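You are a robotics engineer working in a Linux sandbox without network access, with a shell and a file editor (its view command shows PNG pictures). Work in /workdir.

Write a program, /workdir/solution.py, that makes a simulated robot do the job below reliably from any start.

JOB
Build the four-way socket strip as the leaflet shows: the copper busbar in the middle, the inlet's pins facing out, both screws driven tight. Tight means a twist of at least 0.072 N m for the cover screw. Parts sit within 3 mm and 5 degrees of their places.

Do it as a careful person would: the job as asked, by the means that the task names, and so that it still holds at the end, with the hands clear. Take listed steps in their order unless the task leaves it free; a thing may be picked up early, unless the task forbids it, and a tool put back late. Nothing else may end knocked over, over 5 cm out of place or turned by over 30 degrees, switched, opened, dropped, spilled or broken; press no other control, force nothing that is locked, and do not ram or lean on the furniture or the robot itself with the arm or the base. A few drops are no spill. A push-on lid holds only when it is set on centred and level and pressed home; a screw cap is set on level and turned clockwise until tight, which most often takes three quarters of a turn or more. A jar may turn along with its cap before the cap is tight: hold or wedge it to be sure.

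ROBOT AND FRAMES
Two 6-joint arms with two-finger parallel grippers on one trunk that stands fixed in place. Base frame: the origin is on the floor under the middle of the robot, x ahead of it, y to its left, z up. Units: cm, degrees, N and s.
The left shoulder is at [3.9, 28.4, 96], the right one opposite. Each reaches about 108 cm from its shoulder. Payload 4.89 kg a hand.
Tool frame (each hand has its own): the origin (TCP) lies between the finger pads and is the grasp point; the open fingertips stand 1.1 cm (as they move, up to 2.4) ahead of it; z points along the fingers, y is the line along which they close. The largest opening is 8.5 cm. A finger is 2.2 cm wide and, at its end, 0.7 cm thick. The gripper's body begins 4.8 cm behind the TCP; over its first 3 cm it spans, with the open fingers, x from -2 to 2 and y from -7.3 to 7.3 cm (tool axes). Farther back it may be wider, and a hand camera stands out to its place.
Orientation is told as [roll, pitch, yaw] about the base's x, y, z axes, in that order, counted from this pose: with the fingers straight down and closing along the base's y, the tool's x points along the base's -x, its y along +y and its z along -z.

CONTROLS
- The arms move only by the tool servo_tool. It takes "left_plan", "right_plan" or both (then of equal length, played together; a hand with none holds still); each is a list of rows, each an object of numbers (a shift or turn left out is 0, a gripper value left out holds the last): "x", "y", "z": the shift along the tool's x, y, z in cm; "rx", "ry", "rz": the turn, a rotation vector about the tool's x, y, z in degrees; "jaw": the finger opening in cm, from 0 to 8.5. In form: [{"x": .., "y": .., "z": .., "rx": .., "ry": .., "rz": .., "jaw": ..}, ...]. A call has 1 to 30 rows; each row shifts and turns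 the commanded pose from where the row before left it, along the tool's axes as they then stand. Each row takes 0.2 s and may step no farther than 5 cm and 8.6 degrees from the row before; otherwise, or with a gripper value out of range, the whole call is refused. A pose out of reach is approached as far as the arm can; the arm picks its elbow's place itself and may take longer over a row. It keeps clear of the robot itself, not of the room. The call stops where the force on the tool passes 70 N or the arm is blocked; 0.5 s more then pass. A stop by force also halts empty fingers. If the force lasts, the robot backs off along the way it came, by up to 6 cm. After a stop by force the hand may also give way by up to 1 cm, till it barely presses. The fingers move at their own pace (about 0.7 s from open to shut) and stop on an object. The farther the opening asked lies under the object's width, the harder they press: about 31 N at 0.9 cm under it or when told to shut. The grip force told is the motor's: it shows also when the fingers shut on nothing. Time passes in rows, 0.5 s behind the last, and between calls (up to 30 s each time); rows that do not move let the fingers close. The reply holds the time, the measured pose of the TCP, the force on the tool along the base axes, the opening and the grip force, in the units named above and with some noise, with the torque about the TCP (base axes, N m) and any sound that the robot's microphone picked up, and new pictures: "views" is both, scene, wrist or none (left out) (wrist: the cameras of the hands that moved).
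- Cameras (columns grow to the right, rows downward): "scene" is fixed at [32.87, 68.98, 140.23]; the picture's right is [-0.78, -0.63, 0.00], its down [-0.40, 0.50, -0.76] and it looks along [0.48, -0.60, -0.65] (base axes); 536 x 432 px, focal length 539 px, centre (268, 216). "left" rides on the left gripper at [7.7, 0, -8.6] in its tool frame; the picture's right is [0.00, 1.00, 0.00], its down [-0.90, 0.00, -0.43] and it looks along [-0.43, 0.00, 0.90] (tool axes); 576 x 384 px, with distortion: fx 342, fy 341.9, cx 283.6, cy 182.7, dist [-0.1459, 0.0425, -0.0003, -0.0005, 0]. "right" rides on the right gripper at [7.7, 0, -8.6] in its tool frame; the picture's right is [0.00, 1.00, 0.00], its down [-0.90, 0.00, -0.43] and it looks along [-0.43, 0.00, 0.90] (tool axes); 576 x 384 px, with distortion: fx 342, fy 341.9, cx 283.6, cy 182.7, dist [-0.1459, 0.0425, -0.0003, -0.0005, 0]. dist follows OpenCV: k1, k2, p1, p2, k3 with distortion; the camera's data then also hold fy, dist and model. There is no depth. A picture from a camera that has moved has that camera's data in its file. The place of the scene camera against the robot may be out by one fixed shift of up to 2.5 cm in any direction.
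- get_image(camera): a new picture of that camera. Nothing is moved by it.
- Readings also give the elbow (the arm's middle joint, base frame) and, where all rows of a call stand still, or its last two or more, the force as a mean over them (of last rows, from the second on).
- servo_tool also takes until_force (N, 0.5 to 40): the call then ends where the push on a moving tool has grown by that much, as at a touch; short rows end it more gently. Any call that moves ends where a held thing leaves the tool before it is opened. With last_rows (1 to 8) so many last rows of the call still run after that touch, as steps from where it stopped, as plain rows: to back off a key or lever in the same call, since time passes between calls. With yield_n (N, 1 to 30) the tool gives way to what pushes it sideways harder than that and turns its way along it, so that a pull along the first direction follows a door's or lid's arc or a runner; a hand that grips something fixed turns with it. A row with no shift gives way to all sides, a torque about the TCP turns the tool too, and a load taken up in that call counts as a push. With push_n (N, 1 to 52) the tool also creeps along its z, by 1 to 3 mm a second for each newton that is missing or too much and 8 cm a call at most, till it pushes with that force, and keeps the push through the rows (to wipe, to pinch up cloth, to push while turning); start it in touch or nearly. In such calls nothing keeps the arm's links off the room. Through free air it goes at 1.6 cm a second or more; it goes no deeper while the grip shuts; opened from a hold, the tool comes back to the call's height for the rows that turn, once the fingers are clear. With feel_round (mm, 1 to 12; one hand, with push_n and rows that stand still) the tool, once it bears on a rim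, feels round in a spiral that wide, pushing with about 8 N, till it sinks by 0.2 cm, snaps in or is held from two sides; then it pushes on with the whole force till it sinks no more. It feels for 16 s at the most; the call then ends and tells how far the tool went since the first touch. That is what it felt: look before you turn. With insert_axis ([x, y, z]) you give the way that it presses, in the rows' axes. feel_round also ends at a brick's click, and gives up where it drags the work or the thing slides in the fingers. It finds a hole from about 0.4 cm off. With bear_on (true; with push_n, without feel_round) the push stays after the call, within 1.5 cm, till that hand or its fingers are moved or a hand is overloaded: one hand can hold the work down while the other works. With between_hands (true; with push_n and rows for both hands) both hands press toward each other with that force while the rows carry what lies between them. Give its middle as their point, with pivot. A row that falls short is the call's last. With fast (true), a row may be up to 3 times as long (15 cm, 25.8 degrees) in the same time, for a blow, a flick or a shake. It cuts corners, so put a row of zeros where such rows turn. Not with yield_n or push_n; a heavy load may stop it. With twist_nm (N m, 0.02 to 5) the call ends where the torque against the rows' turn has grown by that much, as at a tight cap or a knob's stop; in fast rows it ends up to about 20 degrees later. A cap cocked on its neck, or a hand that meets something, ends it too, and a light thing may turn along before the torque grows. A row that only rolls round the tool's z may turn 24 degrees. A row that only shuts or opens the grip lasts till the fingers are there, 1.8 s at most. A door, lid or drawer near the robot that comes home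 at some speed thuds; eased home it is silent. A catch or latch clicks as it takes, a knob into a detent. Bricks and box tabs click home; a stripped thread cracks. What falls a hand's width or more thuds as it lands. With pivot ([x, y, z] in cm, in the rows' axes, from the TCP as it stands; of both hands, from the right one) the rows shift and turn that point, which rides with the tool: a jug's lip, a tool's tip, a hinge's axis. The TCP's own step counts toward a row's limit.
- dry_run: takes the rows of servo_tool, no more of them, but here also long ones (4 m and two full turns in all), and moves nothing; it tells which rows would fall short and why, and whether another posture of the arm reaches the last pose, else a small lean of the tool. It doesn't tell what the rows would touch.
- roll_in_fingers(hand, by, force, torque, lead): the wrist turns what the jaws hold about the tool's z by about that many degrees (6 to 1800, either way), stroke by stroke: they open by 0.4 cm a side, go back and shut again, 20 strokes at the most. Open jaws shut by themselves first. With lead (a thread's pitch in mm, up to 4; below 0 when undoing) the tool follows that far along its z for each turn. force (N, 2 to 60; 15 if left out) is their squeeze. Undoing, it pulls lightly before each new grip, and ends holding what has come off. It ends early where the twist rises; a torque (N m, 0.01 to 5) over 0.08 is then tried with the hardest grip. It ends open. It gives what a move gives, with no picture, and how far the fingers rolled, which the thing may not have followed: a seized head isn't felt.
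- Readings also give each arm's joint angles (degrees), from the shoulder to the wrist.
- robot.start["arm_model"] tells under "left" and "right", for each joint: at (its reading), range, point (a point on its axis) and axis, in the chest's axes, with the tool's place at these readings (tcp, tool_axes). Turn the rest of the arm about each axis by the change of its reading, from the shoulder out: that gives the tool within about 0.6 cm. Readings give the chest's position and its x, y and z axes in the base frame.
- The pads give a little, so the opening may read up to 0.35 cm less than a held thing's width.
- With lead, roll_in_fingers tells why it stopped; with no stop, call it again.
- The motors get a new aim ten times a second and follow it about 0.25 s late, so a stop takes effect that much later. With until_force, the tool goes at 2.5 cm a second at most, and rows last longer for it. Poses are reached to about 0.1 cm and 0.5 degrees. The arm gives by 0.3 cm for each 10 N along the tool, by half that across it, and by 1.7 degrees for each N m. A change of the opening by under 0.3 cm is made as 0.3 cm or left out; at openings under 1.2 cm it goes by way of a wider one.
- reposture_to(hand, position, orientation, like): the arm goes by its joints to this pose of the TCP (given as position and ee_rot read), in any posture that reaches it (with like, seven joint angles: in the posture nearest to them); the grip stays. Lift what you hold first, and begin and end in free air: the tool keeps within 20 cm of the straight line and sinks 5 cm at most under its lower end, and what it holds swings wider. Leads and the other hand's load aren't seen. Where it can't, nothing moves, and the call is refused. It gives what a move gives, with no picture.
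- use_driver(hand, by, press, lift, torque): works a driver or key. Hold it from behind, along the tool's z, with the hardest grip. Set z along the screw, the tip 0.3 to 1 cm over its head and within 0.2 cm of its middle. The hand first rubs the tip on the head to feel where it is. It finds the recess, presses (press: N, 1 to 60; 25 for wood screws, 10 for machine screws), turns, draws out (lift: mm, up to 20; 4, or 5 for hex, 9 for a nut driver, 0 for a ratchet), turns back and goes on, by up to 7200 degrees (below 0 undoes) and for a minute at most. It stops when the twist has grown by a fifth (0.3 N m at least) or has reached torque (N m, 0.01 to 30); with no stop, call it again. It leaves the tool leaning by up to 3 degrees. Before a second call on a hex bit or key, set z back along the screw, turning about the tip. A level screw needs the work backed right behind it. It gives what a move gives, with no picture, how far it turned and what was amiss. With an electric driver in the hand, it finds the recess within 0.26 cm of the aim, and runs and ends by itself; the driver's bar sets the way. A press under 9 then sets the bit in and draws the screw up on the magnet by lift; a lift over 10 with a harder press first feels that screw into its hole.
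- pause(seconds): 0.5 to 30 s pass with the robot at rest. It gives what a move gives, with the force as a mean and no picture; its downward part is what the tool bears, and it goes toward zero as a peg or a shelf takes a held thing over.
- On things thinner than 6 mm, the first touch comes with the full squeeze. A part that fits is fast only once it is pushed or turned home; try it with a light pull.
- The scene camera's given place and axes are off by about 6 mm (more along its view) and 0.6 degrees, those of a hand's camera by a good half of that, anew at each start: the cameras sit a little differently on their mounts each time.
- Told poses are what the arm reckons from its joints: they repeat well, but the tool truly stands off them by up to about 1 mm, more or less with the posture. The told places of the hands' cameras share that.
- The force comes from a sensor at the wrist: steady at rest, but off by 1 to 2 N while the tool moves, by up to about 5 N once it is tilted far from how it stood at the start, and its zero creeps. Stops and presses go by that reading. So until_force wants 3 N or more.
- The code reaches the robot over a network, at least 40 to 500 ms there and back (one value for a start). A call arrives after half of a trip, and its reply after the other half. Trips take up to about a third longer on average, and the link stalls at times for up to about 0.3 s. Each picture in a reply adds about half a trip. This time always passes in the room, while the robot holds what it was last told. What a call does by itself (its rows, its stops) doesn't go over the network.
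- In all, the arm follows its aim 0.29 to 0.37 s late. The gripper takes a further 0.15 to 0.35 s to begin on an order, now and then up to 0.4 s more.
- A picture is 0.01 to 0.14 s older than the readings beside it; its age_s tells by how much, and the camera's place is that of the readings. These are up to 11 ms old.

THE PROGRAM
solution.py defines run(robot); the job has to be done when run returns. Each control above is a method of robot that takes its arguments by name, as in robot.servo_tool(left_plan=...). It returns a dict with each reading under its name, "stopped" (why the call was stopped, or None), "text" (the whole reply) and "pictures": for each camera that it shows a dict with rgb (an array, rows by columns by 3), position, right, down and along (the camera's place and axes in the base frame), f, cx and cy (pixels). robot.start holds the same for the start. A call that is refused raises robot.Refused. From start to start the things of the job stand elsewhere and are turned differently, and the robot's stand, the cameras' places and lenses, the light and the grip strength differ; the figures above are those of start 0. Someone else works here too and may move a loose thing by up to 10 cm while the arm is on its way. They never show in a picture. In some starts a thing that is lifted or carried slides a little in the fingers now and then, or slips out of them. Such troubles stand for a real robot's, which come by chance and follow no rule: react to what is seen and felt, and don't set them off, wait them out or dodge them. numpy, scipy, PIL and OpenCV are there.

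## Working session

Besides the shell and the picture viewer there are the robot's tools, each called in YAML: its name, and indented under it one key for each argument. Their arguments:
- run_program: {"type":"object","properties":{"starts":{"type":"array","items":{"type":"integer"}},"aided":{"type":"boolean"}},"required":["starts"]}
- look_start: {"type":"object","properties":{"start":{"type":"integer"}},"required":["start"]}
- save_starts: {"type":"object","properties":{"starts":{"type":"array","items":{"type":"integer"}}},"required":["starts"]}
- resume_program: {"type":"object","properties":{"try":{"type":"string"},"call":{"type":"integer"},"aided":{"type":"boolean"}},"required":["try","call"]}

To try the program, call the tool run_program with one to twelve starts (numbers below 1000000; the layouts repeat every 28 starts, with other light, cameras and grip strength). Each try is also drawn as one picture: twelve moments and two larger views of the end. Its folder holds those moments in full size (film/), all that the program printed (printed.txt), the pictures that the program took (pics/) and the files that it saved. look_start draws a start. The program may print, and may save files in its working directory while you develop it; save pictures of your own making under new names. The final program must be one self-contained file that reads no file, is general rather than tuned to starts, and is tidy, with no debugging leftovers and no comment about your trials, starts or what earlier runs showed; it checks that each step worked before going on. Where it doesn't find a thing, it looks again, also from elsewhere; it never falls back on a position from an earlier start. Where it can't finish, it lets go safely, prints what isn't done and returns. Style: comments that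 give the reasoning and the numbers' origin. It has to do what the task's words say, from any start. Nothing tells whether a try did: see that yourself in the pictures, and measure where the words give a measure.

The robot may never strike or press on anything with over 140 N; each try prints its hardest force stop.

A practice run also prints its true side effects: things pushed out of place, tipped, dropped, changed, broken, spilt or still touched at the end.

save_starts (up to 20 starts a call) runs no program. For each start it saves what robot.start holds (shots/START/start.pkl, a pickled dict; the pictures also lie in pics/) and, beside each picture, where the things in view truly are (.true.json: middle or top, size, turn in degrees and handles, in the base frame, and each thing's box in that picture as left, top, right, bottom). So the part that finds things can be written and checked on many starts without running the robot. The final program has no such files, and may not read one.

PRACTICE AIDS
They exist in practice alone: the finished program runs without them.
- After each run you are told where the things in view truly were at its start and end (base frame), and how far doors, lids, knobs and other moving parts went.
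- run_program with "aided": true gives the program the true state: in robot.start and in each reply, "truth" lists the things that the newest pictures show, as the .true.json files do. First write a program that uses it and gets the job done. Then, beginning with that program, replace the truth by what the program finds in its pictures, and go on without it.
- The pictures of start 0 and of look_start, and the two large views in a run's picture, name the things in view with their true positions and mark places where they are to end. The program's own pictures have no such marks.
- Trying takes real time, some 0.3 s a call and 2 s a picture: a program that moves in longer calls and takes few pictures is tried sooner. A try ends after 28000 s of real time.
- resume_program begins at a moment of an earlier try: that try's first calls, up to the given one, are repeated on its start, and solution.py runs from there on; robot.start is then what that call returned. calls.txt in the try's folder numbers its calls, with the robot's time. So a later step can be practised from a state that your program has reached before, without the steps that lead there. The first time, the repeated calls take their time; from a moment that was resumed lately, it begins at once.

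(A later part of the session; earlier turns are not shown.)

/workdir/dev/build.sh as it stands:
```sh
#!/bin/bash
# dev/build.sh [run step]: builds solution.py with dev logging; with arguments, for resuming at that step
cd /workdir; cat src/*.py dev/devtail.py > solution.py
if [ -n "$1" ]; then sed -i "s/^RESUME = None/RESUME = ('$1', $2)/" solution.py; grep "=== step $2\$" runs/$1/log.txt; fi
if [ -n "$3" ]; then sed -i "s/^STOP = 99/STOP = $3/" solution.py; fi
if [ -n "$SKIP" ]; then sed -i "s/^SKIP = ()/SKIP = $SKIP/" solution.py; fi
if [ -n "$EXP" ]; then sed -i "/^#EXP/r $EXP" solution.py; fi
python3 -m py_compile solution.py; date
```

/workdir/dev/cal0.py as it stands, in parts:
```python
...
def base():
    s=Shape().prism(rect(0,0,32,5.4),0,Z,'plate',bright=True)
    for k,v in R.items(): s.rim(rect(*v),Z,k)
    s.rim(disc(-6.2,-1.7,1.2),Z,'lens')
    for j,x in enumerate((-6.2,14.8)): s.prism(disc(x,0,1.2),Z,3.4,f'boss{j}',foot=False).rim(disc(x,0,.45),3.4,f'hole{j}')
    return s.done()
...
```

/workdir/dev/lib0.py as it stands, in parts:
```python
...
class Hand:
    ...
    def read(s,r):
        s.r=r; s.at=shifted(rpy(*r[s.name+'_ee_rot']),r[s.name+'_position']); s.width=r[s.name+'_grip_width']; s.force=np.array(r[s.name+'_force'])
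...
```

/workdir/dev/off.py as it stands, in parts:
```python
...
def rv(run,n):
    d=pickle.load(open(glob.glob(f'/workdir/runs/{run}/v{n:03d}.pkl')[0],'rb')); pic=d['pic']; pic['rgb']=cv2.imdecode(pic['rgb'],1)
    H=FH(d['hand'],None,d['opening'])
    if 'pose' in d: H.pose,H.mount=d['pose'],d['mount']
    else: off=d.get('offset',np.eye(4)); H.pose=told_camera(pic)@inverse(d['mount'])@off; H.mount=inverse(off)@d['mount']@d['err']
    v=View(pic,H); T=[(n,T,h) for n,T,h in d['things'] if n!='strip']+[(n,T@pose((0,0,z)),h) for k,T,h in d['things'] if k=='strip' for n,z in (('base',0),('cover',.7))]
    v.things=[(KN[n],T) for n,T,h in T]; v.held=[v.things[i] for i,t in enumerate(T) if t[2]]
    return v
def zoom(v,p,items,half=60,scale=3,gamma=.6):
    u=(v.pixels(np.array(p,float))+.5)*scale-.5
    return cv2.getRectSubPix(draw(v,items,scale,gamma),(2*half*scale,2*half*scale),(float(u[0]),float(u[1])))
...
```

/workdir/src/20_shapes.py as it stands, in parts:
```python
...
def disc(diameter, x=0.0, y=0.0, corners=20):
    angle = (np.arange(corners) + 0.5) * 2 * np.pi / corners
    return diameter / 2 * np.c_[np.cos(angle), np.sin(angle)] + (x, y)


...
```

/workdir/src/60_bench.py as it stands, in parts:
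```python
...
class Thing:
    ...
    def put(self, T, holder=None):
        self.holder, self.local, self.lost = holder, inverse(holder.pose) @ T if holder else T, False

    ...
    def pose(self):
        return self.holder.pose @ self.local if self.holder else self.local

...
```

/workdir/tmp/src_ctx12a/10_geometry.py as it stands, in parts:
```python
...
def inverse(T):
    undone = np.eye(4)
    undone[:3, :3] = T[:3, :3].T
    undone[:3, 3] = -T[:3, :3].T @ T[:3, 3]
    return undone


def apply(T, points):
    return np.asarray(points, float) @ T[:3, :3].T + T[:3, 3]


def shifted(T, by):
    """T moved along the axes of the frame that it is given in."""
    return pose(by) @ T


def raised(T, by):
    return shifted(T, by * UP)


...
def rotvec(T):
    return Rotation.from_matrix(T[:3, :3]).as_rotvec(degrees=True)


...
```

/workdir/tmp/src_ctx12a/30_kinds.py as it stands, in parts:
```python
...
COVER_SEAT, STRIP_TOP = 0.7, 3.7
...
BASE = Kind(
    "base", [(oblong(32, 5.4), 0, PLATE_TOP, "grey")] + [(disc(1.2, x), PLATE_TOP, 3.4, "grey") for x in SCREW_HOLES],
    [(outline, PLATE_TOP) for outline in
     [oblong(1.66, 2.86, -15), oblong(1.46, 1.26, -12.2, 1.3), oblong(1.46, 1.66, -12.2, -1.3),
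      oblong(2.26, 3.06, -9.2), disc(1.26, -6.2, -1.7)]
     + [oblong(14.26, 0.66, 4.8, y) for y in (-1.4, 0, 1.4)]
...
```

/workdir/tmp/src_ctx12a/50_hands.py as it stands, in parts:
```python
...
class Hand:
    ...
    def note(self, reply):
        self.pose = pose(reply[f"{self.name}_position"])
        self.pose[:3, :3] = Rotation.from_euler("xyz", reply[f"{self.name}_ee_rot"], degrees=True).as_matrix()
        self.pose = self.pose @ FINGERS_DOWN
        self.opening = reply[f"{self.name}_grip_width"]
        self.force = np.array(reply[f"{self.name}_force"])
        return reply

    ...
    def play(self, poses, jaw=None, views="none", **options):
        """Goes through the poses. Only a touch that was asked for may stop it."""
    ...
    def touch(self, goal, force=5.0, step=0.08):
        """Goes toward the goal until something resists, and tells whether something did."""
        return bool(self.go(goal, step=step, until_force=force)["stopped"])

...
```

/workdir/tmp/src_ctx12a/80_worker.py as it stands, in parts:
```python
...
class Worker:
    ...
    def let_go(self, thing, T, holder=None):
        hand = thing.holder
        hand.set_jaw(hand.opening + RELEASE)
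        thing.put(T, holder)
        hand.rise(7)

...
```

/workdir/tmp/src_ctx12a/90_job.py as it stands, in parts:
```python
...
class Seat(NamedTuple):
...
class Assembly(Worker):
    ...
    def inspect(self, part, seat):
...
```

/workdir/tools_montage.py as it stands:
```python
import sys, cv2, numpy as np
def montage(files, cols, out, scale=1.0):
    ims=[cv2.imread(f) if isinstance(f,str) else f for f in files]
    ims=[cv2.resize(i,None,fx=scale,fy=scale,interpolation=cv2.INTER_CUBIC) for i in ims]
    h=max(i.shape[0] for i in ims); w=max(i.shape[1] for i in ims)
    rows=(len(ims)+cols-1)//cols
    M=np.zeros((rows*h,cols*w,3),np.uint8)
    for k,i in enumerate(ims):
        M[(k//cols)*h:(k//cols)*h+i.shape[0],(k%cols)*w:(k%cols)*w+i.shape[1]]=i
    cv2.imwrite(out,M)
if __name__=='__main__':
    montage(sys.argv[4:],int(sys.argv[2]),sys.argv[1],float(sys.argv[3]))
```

View /workdir/tmp/a.png

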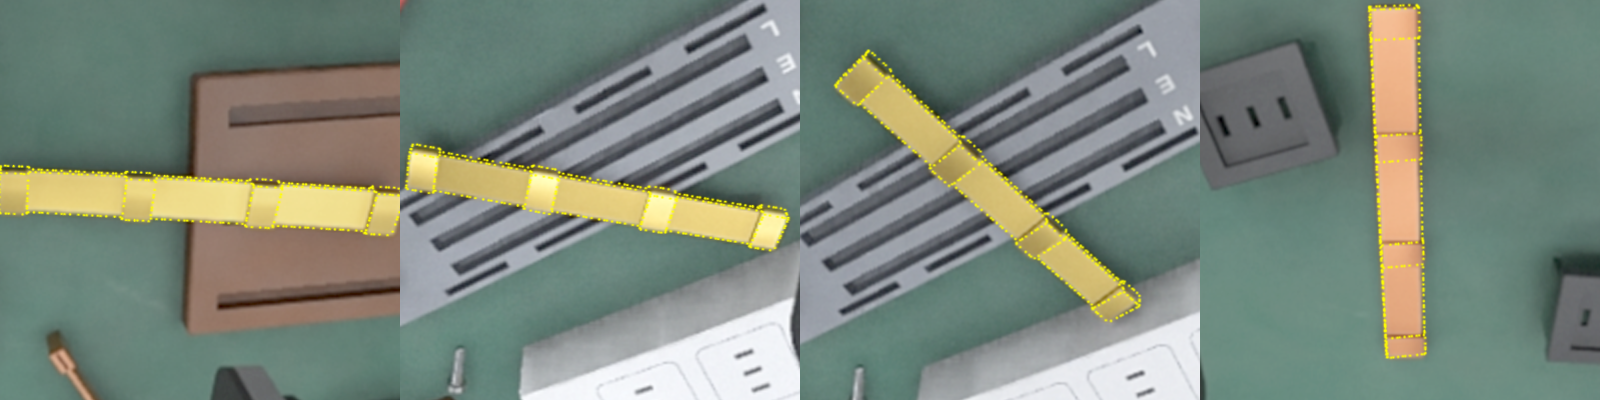

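```bash
cd /workdir; cat dev/k12.py; echo; cat src/30_kinds.py | sed -n 1,126p
```

```text
exec(open('/workdir/dev/off.py').read())
class Rb: start=_st; Refused=KeyError
rs=[r.split('/')[-2] for r in sorted(glob.glob('/workdir/runs/0[345]*/v020.pkl'))]; seen={}
for r in rs:
    if 'calibrated left' in open(f'/workdir/runs/{r}/log.txt').read(): seen[r.split('start')[1]]=r
for r in list(seen.values())[int(sys.argv[1])::2]:
    t0=time.time(); s=int(r.split('start')[1])
    if glob.glob(f'/workdir/runs/{r}/state*'): vs=run_views(r,range(1,21))
    else:
        vs=[rv(r,n) for n in range(1,21)]; M={v.hand.name:v.hand.mount for v in [rv(r,n) for n in range(21,29)]}
        for v in vs: v.hand.mount=M[v.hand.name]
    b=Bench(); b.map_room(vs[:8]); b.take_stock(vs)
    ref=pickle.load(open(f'/workdir/tmp/found{s%28}.pkl','rb'))
    off=[(t.kind.name,round(d,1),round(t.quality,2)) for t in b.things for d in [min(length(T[:2,3]-t.pose[:2,3]) for n,T in ref if n==t.kind.name)] if d>.45]
    w=min(b.things,key=lambda t:t.quality)
    print(r,f'{time.time()-t0:.0f}s',[t.kind.name for t in b.lost],off,'weakest',w.kind.name,round(w.quality,2),'driver',[round(t.quality,2) for t in b.things if t.kind is DRIVER],flush=True)



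# ---------------------------------------------------------------------------------------------
# The things of the job. Sizes were measured in close-up pictures; the origin is the middle of
# the foot, and x runs along the strip, away from the inlet.
# ---------------------------------------------------------------------------------------------


def handle(size, x, z, turn=(0, 0, 0)):
    """A box by which a thing may be gripped: its pose, in which y is the closing line, and size."""
    return pose((x, 0, z), turn), np.array(size, float)


def mark(x, y, z, left, right):
    """A spot that differs in colour from the places at these two y beside it."""
    return [(x, y, z), (x, left, z), (x, right, z)]


class Kind(Shape):
    """A sort of thing.

    period:  the turn about its z after which it is the same again
    lies_on: the sides on which it can lie, the usual one first
    handles: where it may be gripped, best first; by default its first prism, either way
    marks:   small features that tell which way round it is, where its outline hardly does
    """

    def __init__(self, name, prisms, holes=(), period=180, lies_on=(-UP,), handles=None, marks=()):
        super().__init__(prisms, holes)
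        self.name, self.period, self.marks = name, period, np.array(marks)
        # It is sought as a patch in the paints of its first prism and of what stands over that.
        self.paints = sorted({PAINT_NUMBER[paint] for _, _, top, paint in prisms if top >= prisms[0][2]})
        self.patch = np.vstack([corners for corners, (*_, paint) in zip(self.corners, prisms)
                                if PAINT_NUMBER[paint] in self.paints])
        volumes = [cv2.contourArea(np.float32(outline)) * (top - foot) for outline, foot, top, _ in prisms]
        self.balance = np.average([corners.mean(0) for corners in self.corners], axis=0, weights=volumes)
        sx, sy, sz = np.ptp(self.corners[0], axis=0)
        self.handles = handles or [handle((sx, sy, sz), 0, sz / 2), handle((sy, sx, sz), 0, sz / 2, 90 * UP)]
        self.rests = [self._resting_on(side) for side in lies_on]

    def alike(self, T):
        """All poses in which it looks as it does at T."""
        return [T @ flat(0, 0, 0, yaw) for yaw in range(0, 360, self.period)]

    def _resting_on(self, side):
        """Its pose over the origin when it lies on the stable face nearest to that side."""
        faces = ConvexHull(self.hull).equations
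        depth = faces[:, :3] @ self.balance + faces[:, 3]
        under = self.balance - depth[:, None] * faces[:, :3]
        stable = faces[(under @ faces[:, :3].T + faces[:, 3] < 0.005).all(1), :3]
        T = pose(turn=turn_between(stable[np.argmax(stable @ side)], -UP))
        return shifted(T, -np.r_[apply(T, self.middle)[:2], apply(T, self.hull)[:, 2].min()])


@functools.cache
def assembled(kind, parts):
    """That kind with parts standing in it, each (kind, x, y, z, yaw), as one shape."""
    prisms, holes = list(kind.prisms), list(kind.holes)
    for part, x, y, z, yaw in parts:
        turn = flat(0, 0, 0, yaw)[:2, :2].T
        prisms += [(outline @ turn + (x, y), foot + z, top + z, paint) for outline, foot, top, paint in part.prisms]
        holes += [(outline @ turn + (x, y), rim + z) for outline, rim in part.holes]
    prisms.sort(key=lambda prism: -np.ptp(prism[0], axis=0).prod() * (prism[2] - prism[1]))
    return Kind(kind.name, prisms, holes, kind.period) if parts else kind


SOCKETS = (-1.8, 2.6, 7.0, 11.4)
SCREW_HOLES = (-6.2, 14.8)
RACK_GROOVES = (-3.6, 0, 3.6)
PLATE_TOP, POCKET_FLOOR, RECESS_FLOOR = 1.0, 0.4, 2.0
COVER_SEAT, STRIP_TOP = 0.7, 3.7
BLOCK_FLOOR, BLOCK_TOP = 0.4, 5.2
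SCREW_SHAFT, SCREW_HEAD, SCREW_LENGTH = 2.0, 2.16, 2.32  # from its tip: under, in and on its head
FOOT_OR_SIDE = (-UP, X, Y)
CONTACTS = (-6.6, -2.2, 2.2, 6.6)  # along a busbar

BASE = Kind(
    "base", [(oblong(32, 5.4), 0, PLATE_TOP, "grey")] + [(disc(1.2, x), PLATE_TOP, 3.4, "grey") for x in SCREW_HOLES],
    [(outline, PLATE_TOP) for outline in
     [oblong(1.66, 2.86, -15), oblong(1.46, 1.26, -12.2, 1.3), oblong(1.46, 1.66, -12.2, -1.3),
      oblong(2.26, 3.06, -9.2), disc(1.26, -6.2, -1.7)]
     + [oblong(14.26, 0.66, 4.8, y) for y in (-1.4, 0, 1.4)]
     + [oblong(3.06, 0.36, x, y) for x in SOCKETS for y in (-2.2, 2.2)]]
    + [(disc(0.44, x), 3.4) for x in SCREW_HOLES],
    period=360, handles=[handle((3, 5.4, 1), x, 0.5) for x in (0, -3, 3, -6, 6)])
COPPER, BRASS = [Kind(  # its marks are the dark slots in the tops of its contacts
    f"{metal} busbar", [(oblong(14.2, 0.22), 0, 1.6, metal)] + [(oblong(1, 0.6, x), 0, 1.6, metal) for x in CONTACTS],
    lies_on=(-UP, Y), marks=[mark(x, 0, 1.6, -0.2, 0.2) for x in CONTACTS],
    handles=([handle((2.4, 0.22, 1.6), x, 0.8) for x in (0, -4.4, 4.4)]
             + [handle((1.6, 1.6, 0.6), x, 0.8, 90 * X) for x in (-6.3, 6.3)]))
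    for metal in ("copper", "brass")]
INSERT = Kind(
    "insert", [(oblong(4, 4.7), 1.8, 2.3, "black")] + [(oblong(3, 0.3, 0, y), 0, 1.8, "black") for y in (-2.2, 2.2)],
    [(oblong(2.66, 3.06), 2.3)] + [(oblong(0.7, 0.22, 0, y), RECESS_FLOOR) for y in (-1.1, 0, 1.1)],
    lies_on=(*FOOT_OR_SIDE, UP), handles=[handle((3, 4.7, 2.3), 0, 1.15), handle((4.7, 4, 0.5), 0, 2.05, 90 * UP)])
SHUTTER = Kind("shutter", [(oblong(2.6, 3), 0, 0.95, "red")], lies_on=FOOT_OR_SIDE)
SURGE_BLOCK = Kind("surge block", [(oblong(1.4, 1.2), 0, 2.2, "blue")], lies_on=FOOT_OR_SIDE)
CUTOUT = Kind("cutout", [(oblong(1.4, 1.6), 0, 2.6, "cream"), (disc(0.7), 2.6, 3.7, "red")], lies_on=FOOT_OR_SIDE)
LENS = Kind("pilot lens", [(disc(1.2), 0, 2.3, "green"), (disc(0.76), 2.3, 3.35, "green")], period=18, lies_on=(-UP, X),
            handles=[handle((1.2, 1.2, 2.3), 0, 1.15, yaw * UP) for yaw in range(0, 180, 18)])
ROCKER = Kind("rocker", [(oblong(2.2, 3), 0, 3.2, "black"), (oblong(1.65, 2.4), 3.2, 3.45, "black"),
                         (oblong(1.65, 2.4), 3.45, 3.75, "orange")], lies_on=(*FOOT_OR_SIDE, UP))
INLET = Kind(  # its pins are on the -x face; its marks are the three brass tabs on top, which lie toward +x
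    "inlet", [(oblong(1.6, 2.8), 0, 2.4, "black")], period=360, lies_on=(*FOOT_OR_SIDE, -X, -Y, UP),
    marks=[mark(0.35, y, 2.4, y - 0.37, y + 0.37) for y in (-0.75, 0, 0.75)])
COVER = Kind(
    "cover", [(oblong(32.5, 5.9), 0, 3, "white")],
    [(outline, 3) for outline in [oblong(2.3, 3.08, -9.2), disc(0.86, -12.2, -1.3), disc(0.92, -6.2, -1.7)]
     + [disc(0.52, x) for x in SCREW_HOLES] + [oblong(0.77, 0.28, x, y) for x in SOCKETS for y in (-1.1, 0, 1.1)]],
    period=360, lies_on=(-UP, Y, -Y),
    handles=([handle((3, 5.9, 3), x, 1.5) for x in (0, -4, 4, -8, 8)]
             + [handle((3, 3, 5.9), x, 1.5, 90 * X) for x in (-4, 4)]))
SCREW = Kind(  # the origin is its tip; its marks lie across its bright head, which is twice as wide as the shaft
    "screw", [(disc(0.8), SCREW_SHAFT, SCREW_LENGTH, "steel"), (disc(0.4), 0, SCREW_SHAFT, "steel")],
    period=18, lies_on=(X,), handles=[handle((0.8, 0.85, 0.32), 0, SCREW_HEAD, yaw * UP) for yaw in range(0, 180, 18)],
    marks=[mark(x, y, SCREW_HEAD, -0.75, 0.75) for x, y in ((0.3, -0.27), (0.4, 0), (0.3, 0.27))])
DRIVER = Kind(  # the origin is its tip
    "screwdriver", [(disc(2.66, corners=6), 9.15, 14.15, "yellow"), (disc(2.06, corners=6), 14.15, 14.7, "yellow"),
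                    (disc(1.94), 7.25, 8.35, "black"), (disc(0.54), 0.4, 7.25, "steel")],
    period=60, lies_on=(X,),
    handles=[handle((1.3, 2.22, 5.4), 0, 11.8, yaw * UP) for yaw in (30, 90, 150)]
    + [handle((0.6, 2.56, 5.4), 0, 11.8)])
DRIVER_BLOCK = Kind("screwdriver's block", [(oblong(7, 7), 0, BLOCK_TOP, "wood")], [(disc(0.56), BLOCK_TOP)],
                    period=90)
SCREW_BLOCK = Kind("screw block", [(oblong(9, 5), 0, 1.2, "wood")], [(disc(0.45, x), 1.2) for x in (-2.25, 2.25)])
RACK = Kind("busbar rack", [(oblong(16.5, 10), 0, 1, "wood")], [(oblong(14.3, 0.66, 0, y), 1) for y in RACK_GROOVES])
```

```bash
cd /workdir; for f in runs/05[0-8]*/log.txt; do echo -n "$f: "; grep -B3 "inspect cover" $f | grep "touch gap\|felt\|inspect cover" | sed 's/.*p[0-9]* //' | tr '\n' ';' | cut -c1-330; echo; done 2>/dev/null | grep cover | tail -32
```

```text
runs/050_start0/log.txt: 0.44 [-0.01 0.02 -0.44 | -0.2 -0.3 0.0] [-0.8, 0.6, 0.5];felt 0.18 [0.15 0.19 -0.18 | 0.1 -0.3 1.6] [-1.1, -0.8, 0.9];inspect cover 0.88 [0.00 0.00 -0.05 | 0.1 -0.0 0.0] True 0.84 0.88;
runs/050_start10/log.txt: -0.04 [0.01 0.01 0.04 | -0.0 0.2 -0.1] [-1.0, 0.4, 2.7];inspect cover 0.96 [0.00 0.00 0.01 | -0.2 0.1 0.0] True 0.96 0.96;
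runs/050_start20/log.txt: -0.05 [0.08 0.02 0.02 | 0.0 -0.0 0.1] [1.2, 0.4, 0.4];inspect cover 0.92 [0.00 0.00 -0.05 | -0.4 -0.1 -0.0] True 0.92 0.92;
runs/050_start24/log.txt: -0.02 [-0.01 0.02 0.02 | 0.0 -0.0 0.1] [-0.1, 0.3, 0.6];inspect cover 0.78 [0.00 0.00 0.00 | 0.2 0.1 -0.0] True 0.78 0.78;
runs/050_start26/log.txt: -0.01 [-0.01 0.05 0.02 | 0.1 -0.3 0.1] [0.0, -0.5, 0.5];inspect cover 0.96 [0.00 0.00 -0.04 | 0.0 0.0 -0.0] True 0.96 0.96;
runs/050_start8/log.txt: -0.08 [0.02 0.02 0.08 | -0.1 -0.2 0.1] [-0.2, 0.0, 1.4];inspect cover 0.91 [0.00 0.00 -0.11 | 0.1 -0.0 0.0] True 0.91 0.91;
runs/051_start36/log.txt: 0.26 [-0.07 0.04 -0.25 | 0.1 -0.4 -0.2] [0.5, 0.0, 0.8];inspect cover 0.84 [-0.10 0.08 0.28 | 0.6 -0.3 0.2] False 0.83 0.84;-0.02 [-0.05 -0.00 0.02 | -0.1 0.1 -0.1] [0.2, 1.2, 0.3];inspect cover 0.96 [0.00 0.00 -0.04 | 0.0 -0.0 0.0] True 0.96 0.96;
runs/051_start38/log.txt: -0.01 [0.00 -0.02 0.01 | -0.1 -0.0 0.2] [-0.5, 0.2, 2.5];inspect cover 0.97 [0.00 0.00 0.01 | 0.2 0.1 -0.0] True 0.97 0.97;
runs/051_start42/log.txt: -0.04 [-0.00 0.01 0.04 | -0.0 0.1 0.0] [-0.4, -2.3, -0.7];inspect cover 0.92 [0.00 0.00 -0.08 | 0.2 -0.0 0.0] True 0.92 0.92;
runs/051_start47/log.txt: 0.12 [-0.01 0.05 -0.12 | 0.1 0.6 -0.2] [0.4, -1.5, 0.0];inspect cover 0.95 [-0.03 0.02 0.11 | 0.1 0.7 0.2] True 0.95 0.95;
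runs/051_start55/log.txt: -0.05 [0.05 -0.04 0.06 | -0.0 -0.2 -0.0] [-0.1, -0.2, 0.8];inspect cover 0.95 [0.00 0.00 -0.07 | 0.2 -0.1 0.0] True 0.95 0.95;
runs/051_start56/log.txt: 0.02 [0.02 -0.03 -0.02 | -0.1 0.1 -0.0] [-0.6, 0.1, 1.4];inspect cover 0.93 [0.00 0.00 -0.06 | 0.0 0.0 -0.0] True 0.93 0.93;
runs/051_start62/log.txt: 0.05 [-0.00 -0.01 -0.05 | -0.1 -0.7 -0.1] [1.6, -0.6, 0.8];inspect cover 0.76 [0.05 0.03 0.14 | 0.7 0.5 0.1] False 0.76 0.76;-0.05 [-0.01 -0.00 0.05 | 0.1 -0.1 -0.1] [0.0, -0.6, 0.6];inspect cover 0.67 [0.00 0.00 -0.03 | 0.1 0.0 -0.0] True 0.67 0.67;
runs/051_start73/log.txt: -0.02 [0.02 0.04 0.02 | -0.1 0.1 0.1] [0.1, 0.0, 1.6];inspect cover 0.94 [0.00 0.00 -0.06 | 0.1 0.2 -0.0] True 0.94 0.94;
runs/051_start76/log.txt: 0.24 [0.04 -0.01 -0.24 | 0.0 -0.3 0.1] [-0.3, -2.6, -2.0];inspect cover 0.66 [0.00 0.00 -0.07 | 0.6 -0.3 0.0] True 0.66 0.66;
runs/058_start100/log.txt: 0.19 [-0.02 -0.05 -0.19 | -0.1 -0.8 0.1] [-0.1, -0.4, 0.8];inspect cover 0.87 [0.01 0.02 0.15 | 0.1 0.6 0.0] False 0.87 0.87;inspect cover 0.89 [0.03 0.03 0.14 | -0.0 0.5 0.0] True 0.89 0.89;
runs/058_start111/log.txt: -0.03 [0.03 0.06 0.04 | -0.1 0.1 -0.2] [-0.4, 0.0, 0.4];inspect cover 0.95 [0.00 0.00 -0.08 | -0.2 0.1 0.0] True 0.95 0.95;
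runs/058_start54/log.txt: -0.04 [0.01 -0.02 0.04 | 0.2 0.1 -0.2] [-0.4, -0.9, 1.3];inspect cover 0.97 [0.00 0.00 -0.08 | 0.5 -0.1 0.0] True 0.97 0.97;
runs/058_start81/log.txt: -0.03 [-0.03 0.04 0.03 | -0.0 0.3 -0.0] [0.4, -0.2, 1.4];inspect cover 0.95 [0.00 0.00 -0.06 | 0.0 -0.0 0.0] True 0.95 0.95;
runs/058_start84/log.txt: -0.04 [-0.06 0.04 0.04 | 0.2 -0.0 -0.1] [-2.3, 1.0, 2.8];inspect cover 0.92 [0.00 0.00 -0.05 | -0.1 -0.0 -0.0] True 0.92 0.92;
runs/058_start85/log.txt: 0.15 [0.02 0.05 -0.15 | -0.0 0.2 -0.1] [-0.9, -1.5, 2.1];inspect cover 0.97 [0.03 0.01 0.11 | -0.1 0.5 0.0] True 0.97 0.97;
runs/058_start86/log.txt: 0.07 [-0.02 -0.08 -0.07 | -0.0 -0.4 0.2] [0.5, -0.5, 1.4];inspect cover 0.90 [0.05 0.10 0.10 | 0.3 0.5 -0.3] True 0.90 0.90;
runs/058_start87/log.txt: 0.13 [-0.03 0.08 -0.13 | 0.0 0.6 -0.2] [-0.4, 0.2, 0.7];inspect cover 0.87 [0.00 0.00 0.05 | 0.3 0.1 -0.0] True 0.87 0.87;
runs/058_start89/log.txt: 0.22 [-0.04 -0.02 -0.22 | 0.0 -0.0 -0.0] [1.6, 0.4, 0.9];inspect cover 0.96 [0.05 0.01 0.12 | 0.0 0.6 0.3] True 0.96 0.96;
runs/058_start91/log.txt: -0.02 [-0.03 0.01 0.02 | -0.0 -0.1 -0.1] [-0.2, 0.2, 0.4];inspect cover 0.95 [0.00 0.00 0.01 | -0.0 -0.1 -0.0] True 0.95 0.95;
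runs/058_start99/log.txt: -0.00 [0.03 0.01 0.00 | 0.0 -0.1 -0.1] [0.6, 1.0, 1.3];inspect cover 0.96 [0.00 0.00 -0.05 | -0.0 0.0 0.0] True 0.96 0.96;
```

```bash
cd /workdir; export OMP_NUM_THREADS=1 OPENBLAS_NUM_THREADS=1
sed -i "s#runs/0\[345\]\*/v020.pkl#runs/05[0-9]*/v020.pkl#; s#if 'calibrated left' in open(f'/workdir/runs/{r}/log.txt').read():#if glob.glob(f'/workdir/runs/{r}/state*') and 'calibrated left' in open(f'/workdir/runs/{r}/log.txt').read():#" dev/k12.py
nohup sh -c "python3 dev/k12.py 0; python3 dev/k12.py 1" > tmp/k12.txt 2>&1 &
cat > dev/e23.py <<'E'
def _exp(self):
    r=self.robot.pause(seconds=.5)
    for h in self.hands: h.note(r)
    hand=min(self.hands,key=lambda h:h.pose[2,3]); start=hand.pose; B=self.base.pose
    self.cover.put(B@pose((0,0,COVER_SEAT)),hand)
    down=[*map(float,-hand.pose[2,:3])]
    def show(n): self.note(n, B[:3,:3].T@(hand.pose-start)[:3,3], B[:3,:3].T@rotvec(hand.pose@inverse(start)), B[:3,:3].T@hand.force); print(n, np.round(B[:3,:3].T@(hand.pose-start)[:3,3],2), np.round(B[:3,:3].T@rotvec(hand.pose@inverse(start)),1), np.round(B[:3,:3].T@hand.force,1))
    hand.play([hand.pose]*6,push_n=12); show('push')
    for d in ((-.2,0),(.4,0),(-.2,0),(0,.2),(0,-.4),(0,.2)):
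        P=hand.pose
        hand.play([shifted(P,B[:3,:2]@d*s) for s in (.25,.5,.75,1,1,1)],push_n=12); show(d)
    seat=Seat(self.base,pose((0,0,COVER_SEAT)),.5)
    self.let_go(self.cover,seat.pose); self.inspect(self.cover,seat)
Assembly.fit_cover=_exp
E
EXP=dev/e23.py dev/build.sh 058_start89 17 18; sed -n 470,478p runs/058_start89/calls.txt | cut -c1-150
```

```text
1205s c444 p116 === step 17
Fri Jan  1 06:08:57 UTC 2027
470 1274.6 s servo_tool
471 1276.3 s servo_tool
472 1278.1 s servo_tool
473 1279.9 s servo_tool
474 1281.7 s servo_tool
475 1286.1 s servo_tool
476 1287.5 s servo_tool
477 1290.3 s servo_tool
478 1291.9 s servo_tool
```

resume_program:
  try: "058_start89"
  call: 475
  aided: true

```text
start 89: the program ran to its end; ended at 1398 s after 42 calls; force stops 0; side effects: none; picture: runs/060_start89/film.png
truly, at the start (base frame, cm): strip base middle [70.7, -13.5, 75.7], turned -121.0 degrees; brass busbar middle [70.0, 19.7, 75.2], turned -90.0 degrees; copper busbar middle [88.9, 14.0, 74.8], turned 21.0 degrees; brass busbar middle [73.6, 19.7, 75.2], turned -90.0 degrees; socket insert middle [95.2, 36.8, 75.1], turned -140.0 degrees; safety shutter middle [77.6, -33.1, 74.5], turned 161.0 degrees; socket insert middle [84.7, 21.7, 75.1], turned 159.0 degrees; safety shutter middle [63.3, -33.2, 74.5], turned -76.0 degrees; socket insert middle [71.8, 44.6, 75.1], turned 151.0 degrees; safety shutter middle [64.1, -38.5, 74.5], turned 133.0 degrees; socket insert middle [99.6, 23.1, 75.1], turned -70.0 degrees; safety shutter middle [71.3, -32.1, 74.5], turned -91.0 degrees; power inlet middle [62.8, -43.8, 75.2], turned -3.0 degrees; overload cutout middle [72.8, -40.5, 75.8], turned -101.0 degrees; surge block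 middle [93.5, -13.5, 75.1], turned 68.0 degrees; rocker unit middle [75.5, -45.3, 75.9], turned 3.0 degrees
truly, at the end (base frame, cm): strip base middle [70.8, -13.5, 75.7], turned -121.0 degrees; brass busbar middle [67.1, -16.8, 75.2], turned -122.0 degrees; copper busbar middle [68.3, -17.6, 75.2], turned 59.0 degrees; brass busbar middle [69.5, -18.3, 75.2], turned -121.0 degrees; socket insert middle [67.2, -19.4, 75.5], turned -121.0 degrees; socket insert middle [64.9, -23.2, 75.5], turned 58.0 degrees; socket insert middle [71.8, -11.9, 75.5], turned 59.0 degrees; socket insert middle [69.5, -15.7, 75.5], turned -121.0 degrees; surge block middle [78.3, -3.7, 75.5], turned 59.0 degrees; rocker unit middle [75.6, -5.7, 76.3], turned 59.0 degrees; strip cover middle [70.8, -13.5, 76.4], turned -121.0 degrees; cover screw middle [94.3, -21.5, 74.3], turned -117.0 degrees; cover screw middle [99.0, -38.4, 74.3], turned -157.0 degrees
push [ 0.   -0.   -0.02] [0. 0. 0.] [ 3.6  0.4 10.6]
(-0.2, 0) [ 0.02  0.01 -0.06] [ 0.   0.4 -0. ] [ 9.1 -1.3 10.6]
(0.4, 0) [ 0.03  0.02 -0.09] [ 0.1  0.6 -0. ] [-1.5 -0.4  9.7]
(-0.2, 0) [ 0.02  0.02 -0.09] [ 0.1  0.6 -0. ] [ 5.7 -1.2 11. ]
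(0, 0.2) [ 0.02  0.05 -0.09] [ 0.   0.6 -0.1] [ 4.3 -3.7 11. ]
(0, -0.4) [ 0.01  0.01 -0.09] [ 0.3  0.6 -0. ] [ 5.   3.6 10.1]
(0, 0.2) [-0.    0.02 -0.09] [ 0.1  0.6 -0. ] [ 5.6 -0.7 10.7]
push [ 0.02  0.   -3.05] [-0.1 -0.   0. ] [-1.6  0.5  0.1]
(-0.2, 0) [-0.23  0.03 -5.96] [-0.1 -0.   0. ] [-1.2  0.6  0.2]
(0.4, 0) [ 0.18  0.05 -9.  ] [-0.1 -0.   0. ] [-1.5  0.3  0.4]
(-0.2, 0) [ -0.    -0.04 -11.95] [0. 0. 0.] [-1.6  0.4 -0.1]
(0, 0.2) [ -0.02   0.22 -14.91] [0. 0. 0.] [-1.3  0.5  0.3]
(0, -0.4) [ 1.000e-02 -1.800e-01 -1.721e+01] [ 0.1  0.  -0. ] [ 2.4 -1.3 14.8]
(0, 0.2) [ -0.02  -0.12 -17.22] [ 0.  -0.  -0.1] [ 0.8 -3.8 11. ]
end 1397.7 486 125
```

```bash
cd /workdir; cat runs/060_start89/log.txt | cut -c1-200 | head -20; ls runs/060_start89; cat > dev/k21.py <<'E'
exec(open('/workdir/dev/off.py').read())
ims=[]
for r,ns in (('058_start89',(125,126,127)),('060_start89',(117,118,119))):
    row=[]
    for n in ns:
        v=rv(r,n); B=[T for k,T in v.things if k is BASE][0]
        row.append(zoom(v,apply(B,(-12,0,3)),[],65,4,.8))
    ims.append(np.hstack(row))
cv2.imwrite('/workdir/tmp/a.png',np.vstack(ims))
E
python3 dev/k21.py
```

```text
1205s c444 p116 === step 17
1287s c445 p116 TRUTH {'name': 'strip base', 'centre': [70.8, -13.5, 75.7], 'size': [32.0, 5.4, 3.4], 'yaw': -121.0, 'tilt': 0, 'foot_top_z': [74.0, 77.4]}
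1287s c445 p116 TRUTH {'name': 'brass busbar', 'centre': [67.1, -16.9, 75.2], 'size': [14.2, 0.6, 1.6], 'yaw': -121.0, 'tilt': 0, 'foot_top_z': [74.4, 76.0]}
1287s c445 p116 TRUTH {'name': 'copper busbar', 'centre': [68.3, -17.6, 75.2], 'size': [14.2, 0.6, 1.6], 'yaw': 59.0, 'tilt': 0, 'foot_top_z': [74.4, 76.0]}
1287s c445 p116 TRUTH {'name': 'socket insert', 'centre': [67.1, -19.5, 75.5], 'size': [4.0, 4.7, 2.3], 'yaw': -121.0, 'tilt': 0, 'foot_top_z': [74.4, 76.7]}
1287s c445 p116 TRUTH {'name': 'safety shutter', 'centre': [69.5, -15.7, 76.9], 'size': [2.6, 3.0, 1.0], 'yaw': -122.0, 'tilt': 0, 'foot_top_z': [76.4, 77.4]}
1287s c445 p116 TRUTH {'name': 'power inlet', 'centre': [78.5, -0.7, 75.6], 'size': [1.6, 2.8, 2.4], 'yaw': -121.0, 'tilt': 0, 'foot_top_z': [74.4, 76.8]}
1287s c445 p116 TRUTH {'name': 'overload cutout', 'centre': [76.1, -2.4, 76.2], 'size': [1.4, 1.6, 3.7], 'yaw': -121.0, 'tilt': 0, 'foot_top_z': [74.4, 78.1]}
1287s c445 p116 TRUTH {'name': 'surge block', 'centre': [78.3, -3.8, 75.5], 'size': [1.4, 1.2, 2.2], 'yaw': 59.0, 'tilt': 0, 'foot_top_z': [74.4, 76.6]}
1287s c445 p116 TRUTH {'name': 'rocker unit', 'centre': [75.6, -5.7, 76.3], 'size': [2.2, 3.0, 3.8], 'yaw': 59.0, 'tilt': 1, 'foot_top_z': [74.4, 78.2]}
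1289s c446 p116 push [0.0, -0.0, -0.02] [0.0, 0.0, 0.0] [3.6, 0.43, 10.6]
1291s c447 p116 (-0.2, 0) [0.02, 0.01, -0.06] [0.0, 0.4, -0.0] [9.08, -1.27, 10.6]
1293s c448 p116 (0.4, 0) [0.03, 0.02, -0.09] [0.1, 0.6, -0.0] [-1.54, -0.35, 9.7]
1295s c449 p116 (-0.2, 0) [0.02, 0.02, -0.09] [0.1, 0.6, -0.0] [5.67, -1.24, 11.0]
1297s c450 p116 (0, 0.2) [0.02, 0.05, -0.09] [0.01, 0.6, -0.1] [4.26, -3.73, 11.0]
1299s c451 p116 (0, -0.4) [0.01, 0.01, -0.09] [0.3, 0.6, -0.0] [5.04, 3.65, 10.1]
1301s c452 p116 (0, 0.2) [-0.0, 0.02, -0.09] [0.1, 0.6, -0.0] [5.58, -0.71, 10.7]
1321s c460 p119 inspect cover 0.95 [-0.08 0.01 0.14 | 0.1 0.6 -0.1] False 0.95 0.95
1321s c460 p119 SETBACK the cover does not sit as it should
1338s c467 p122 looked for cover 0.42 ('0.89', '[70.85 -13.45 74.79 | 0.7 0.2 -121.4]') []
calls.txt
film
film.png
log.txt
pics
printed.txt
solution.py
state17.pkl
v117.pkl
v118.pkl
v119.pkl
v120.pkl
v121.pkl
v122.pkl
v123.pkl
v124.pkl
v125.pkl
```

View /workdir/tmp/a.png

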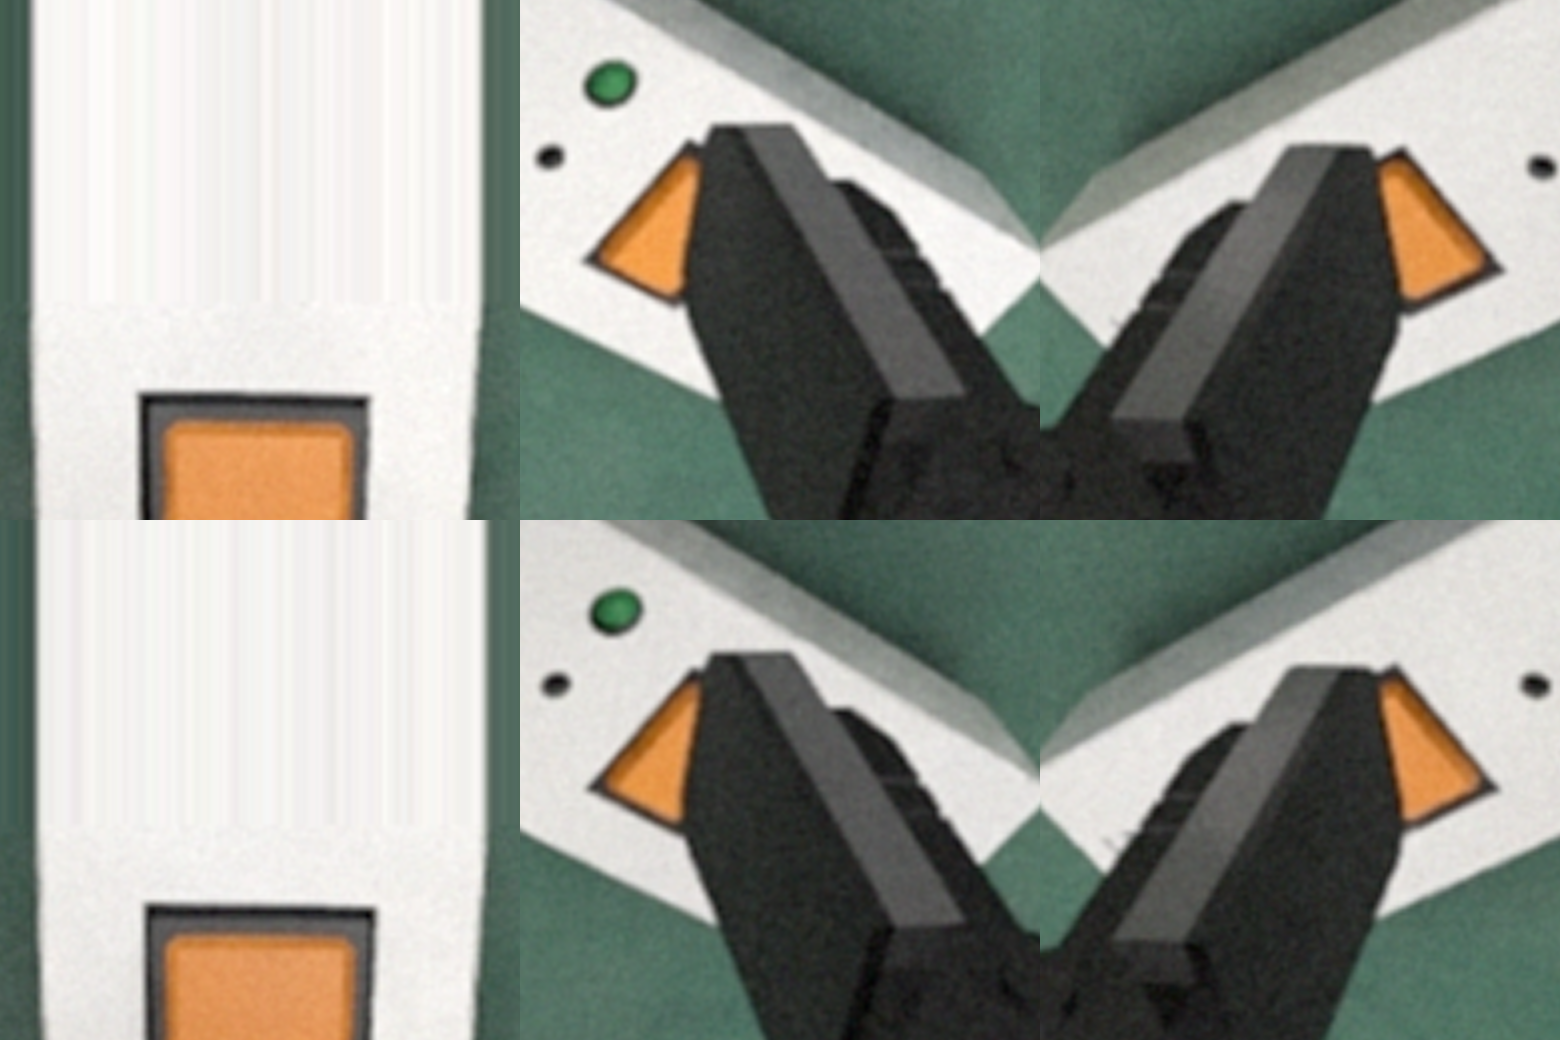

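```bash
cd /workdir; cat > dev/e23.py <<'E'
def _exp(self):
    Assembly.attempt=None
    r=self.robot.pause(seconds=.5)
    for h in self.hands: h.note(r)
    hand=min(self.hands,key=lambda h:h.pose[2,3]); start=hand.pose; B=self.base.pose
    self.cover.put(B@pose((0,0,COVER_SEAT)),hand)
    def show(n): print(n, np.round(B[:3,:3].T@(hand.pose-start)[:3,3],2), np.round(B[:3,:3].T@rotvec(hand.pose@inverse(start)),1), np.round(B[:3,:3].T@hand.force,1))
    for push,rad in ((4,.4),(4,.6)):
        P=hand.pose
        hand.play([shifted(P,np.r_[at,0]) for at in [*disc(rad,corners=6)[:1],*disc(2*rad,corners=16),*disc(2*rad,corners=8)[:1],*disc(rad,corners=6)[:1],(0,0),(0,0)]],push_n=push); show((push,rad))
        hand.touch(raised(hand.pose,-1),12); show('touch')
    seat=Seat(self.base,pose((0,0,COVER_SEAT)),.5)
    self.let_go(self.cover,seat.pose)
    try: self.inspect(self.cover,seat)
    except Setback: print('bad')
Assembly.fit_cover=_exp
E
EXP=dev/e23.py dev/build.sh 058_start89 17 18; grep -n "def disc" -A6 src/*.py
```

```text
1205s c444 p116 === step 17
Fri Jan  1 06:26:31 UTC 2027
src/20_shapes.py:61:def disc(diameter, x=0.0, y=0.0, corners=20):
src/20_shapes.py-62-    angle = (np.arange(corners) + 0.5) * 2 * np.pi / corners
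src/20_shapes.py-63-    return diameter / 2 * np.c_[np.cos(angle), np.sin(angle)] + (x, y)
src/20_shapes.py-64-
src/20_shapes.py-65-
src/20_shapes.py-66-def sides(outline):
src/20_shapes.py-67-    """Start, end and outward normal of each side of an anticlockwise outline."""
```

resume_program:
  try: "058_start89"
  call: 475
  aided: true

```text
start 89: the program ran to its end; ended at 1330 s after 16 calls; force stops 0; side effects: none; picture: runs/061_start89/film.png
truly, at the start (base frame, cm): strip base middle [70.7, -13.5, 75.7], turned -121.0 degrees; brass busbar middle [70.0, 19.7, 75.2], turned -90.0 degrees; copper busbar middle [88.9, 14.0, 74.8], turned 21.0 degrees; brass busbar middle [73.6, 19.7, 75.2], turned -90.0 degrees; socket insert middle [95.2, 36.8, 75.1], turned -140.0 degrees; safety shutter middle [77.6, -33.1, 74.5], turned 161.0 degrees; socket insert middle [84.7, 21.7, 75.1], turned 159.0 degrees; safety shutter middle [63.3, -33.2, 74.5], turned -76.0 degrees; socket insert middle [71.8, 44.6, 75.1], turned 151.0 degrees; safety shutter middle [64.1, -38.5, 74.5], turned 133.0 degrees; socket insert middle [99.6, 23.1, 75.1], turned -70.0 degrees; safety shutter middle [71.3, -32.1, 74.5], turned -91.0 degrees; power inlet middle [62.8, -43.8, 75.2], turned -3.0 degrees; overload cutout middle [72.8, -40.5, 75.8], turned -101.0 degrees; surge block middle [93.5, -13.5, 75.1], turned 68.0 degrees; rocker unit middle [75.5, -45.3, 75.9], turned 3.0 degrees
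truly, at the end (base frame, cm): strip base middle [70.9, -13.3, 75.7], turned -122.0 degrees; rocker unit middle [75.8, -5.5, 76.3], turned 58.0 degrees; strip cover middle [70.9, -13.3, 76.2], turned -122.0 degrees; cover screw middle [94.3, -21.5, 74.3], turned -117.0 degrees; cover screw middle [99.0, -38.4, 74.3], turned -157.0 degrees
(4, 0.4) [-0.15  0.13 -0.23] [ 0.2  0.2 -0.2] [-3.3  4.9  2.9]
touch [-0.12  0.12 -0.23] [ 0.1  0.4 -0.2] [-0.9  2.8  0.6]
(4, 0.6) [-0.16  0.08 -0.25] [ 0.1  0.4 -0.1] [-2.8  3.6  0.6]
touch [-0.14  0.06 -0.28] [ 0.2  0.8 -0.1] [-0.8  2.5  1.2]
end 1329.6 460 119
```

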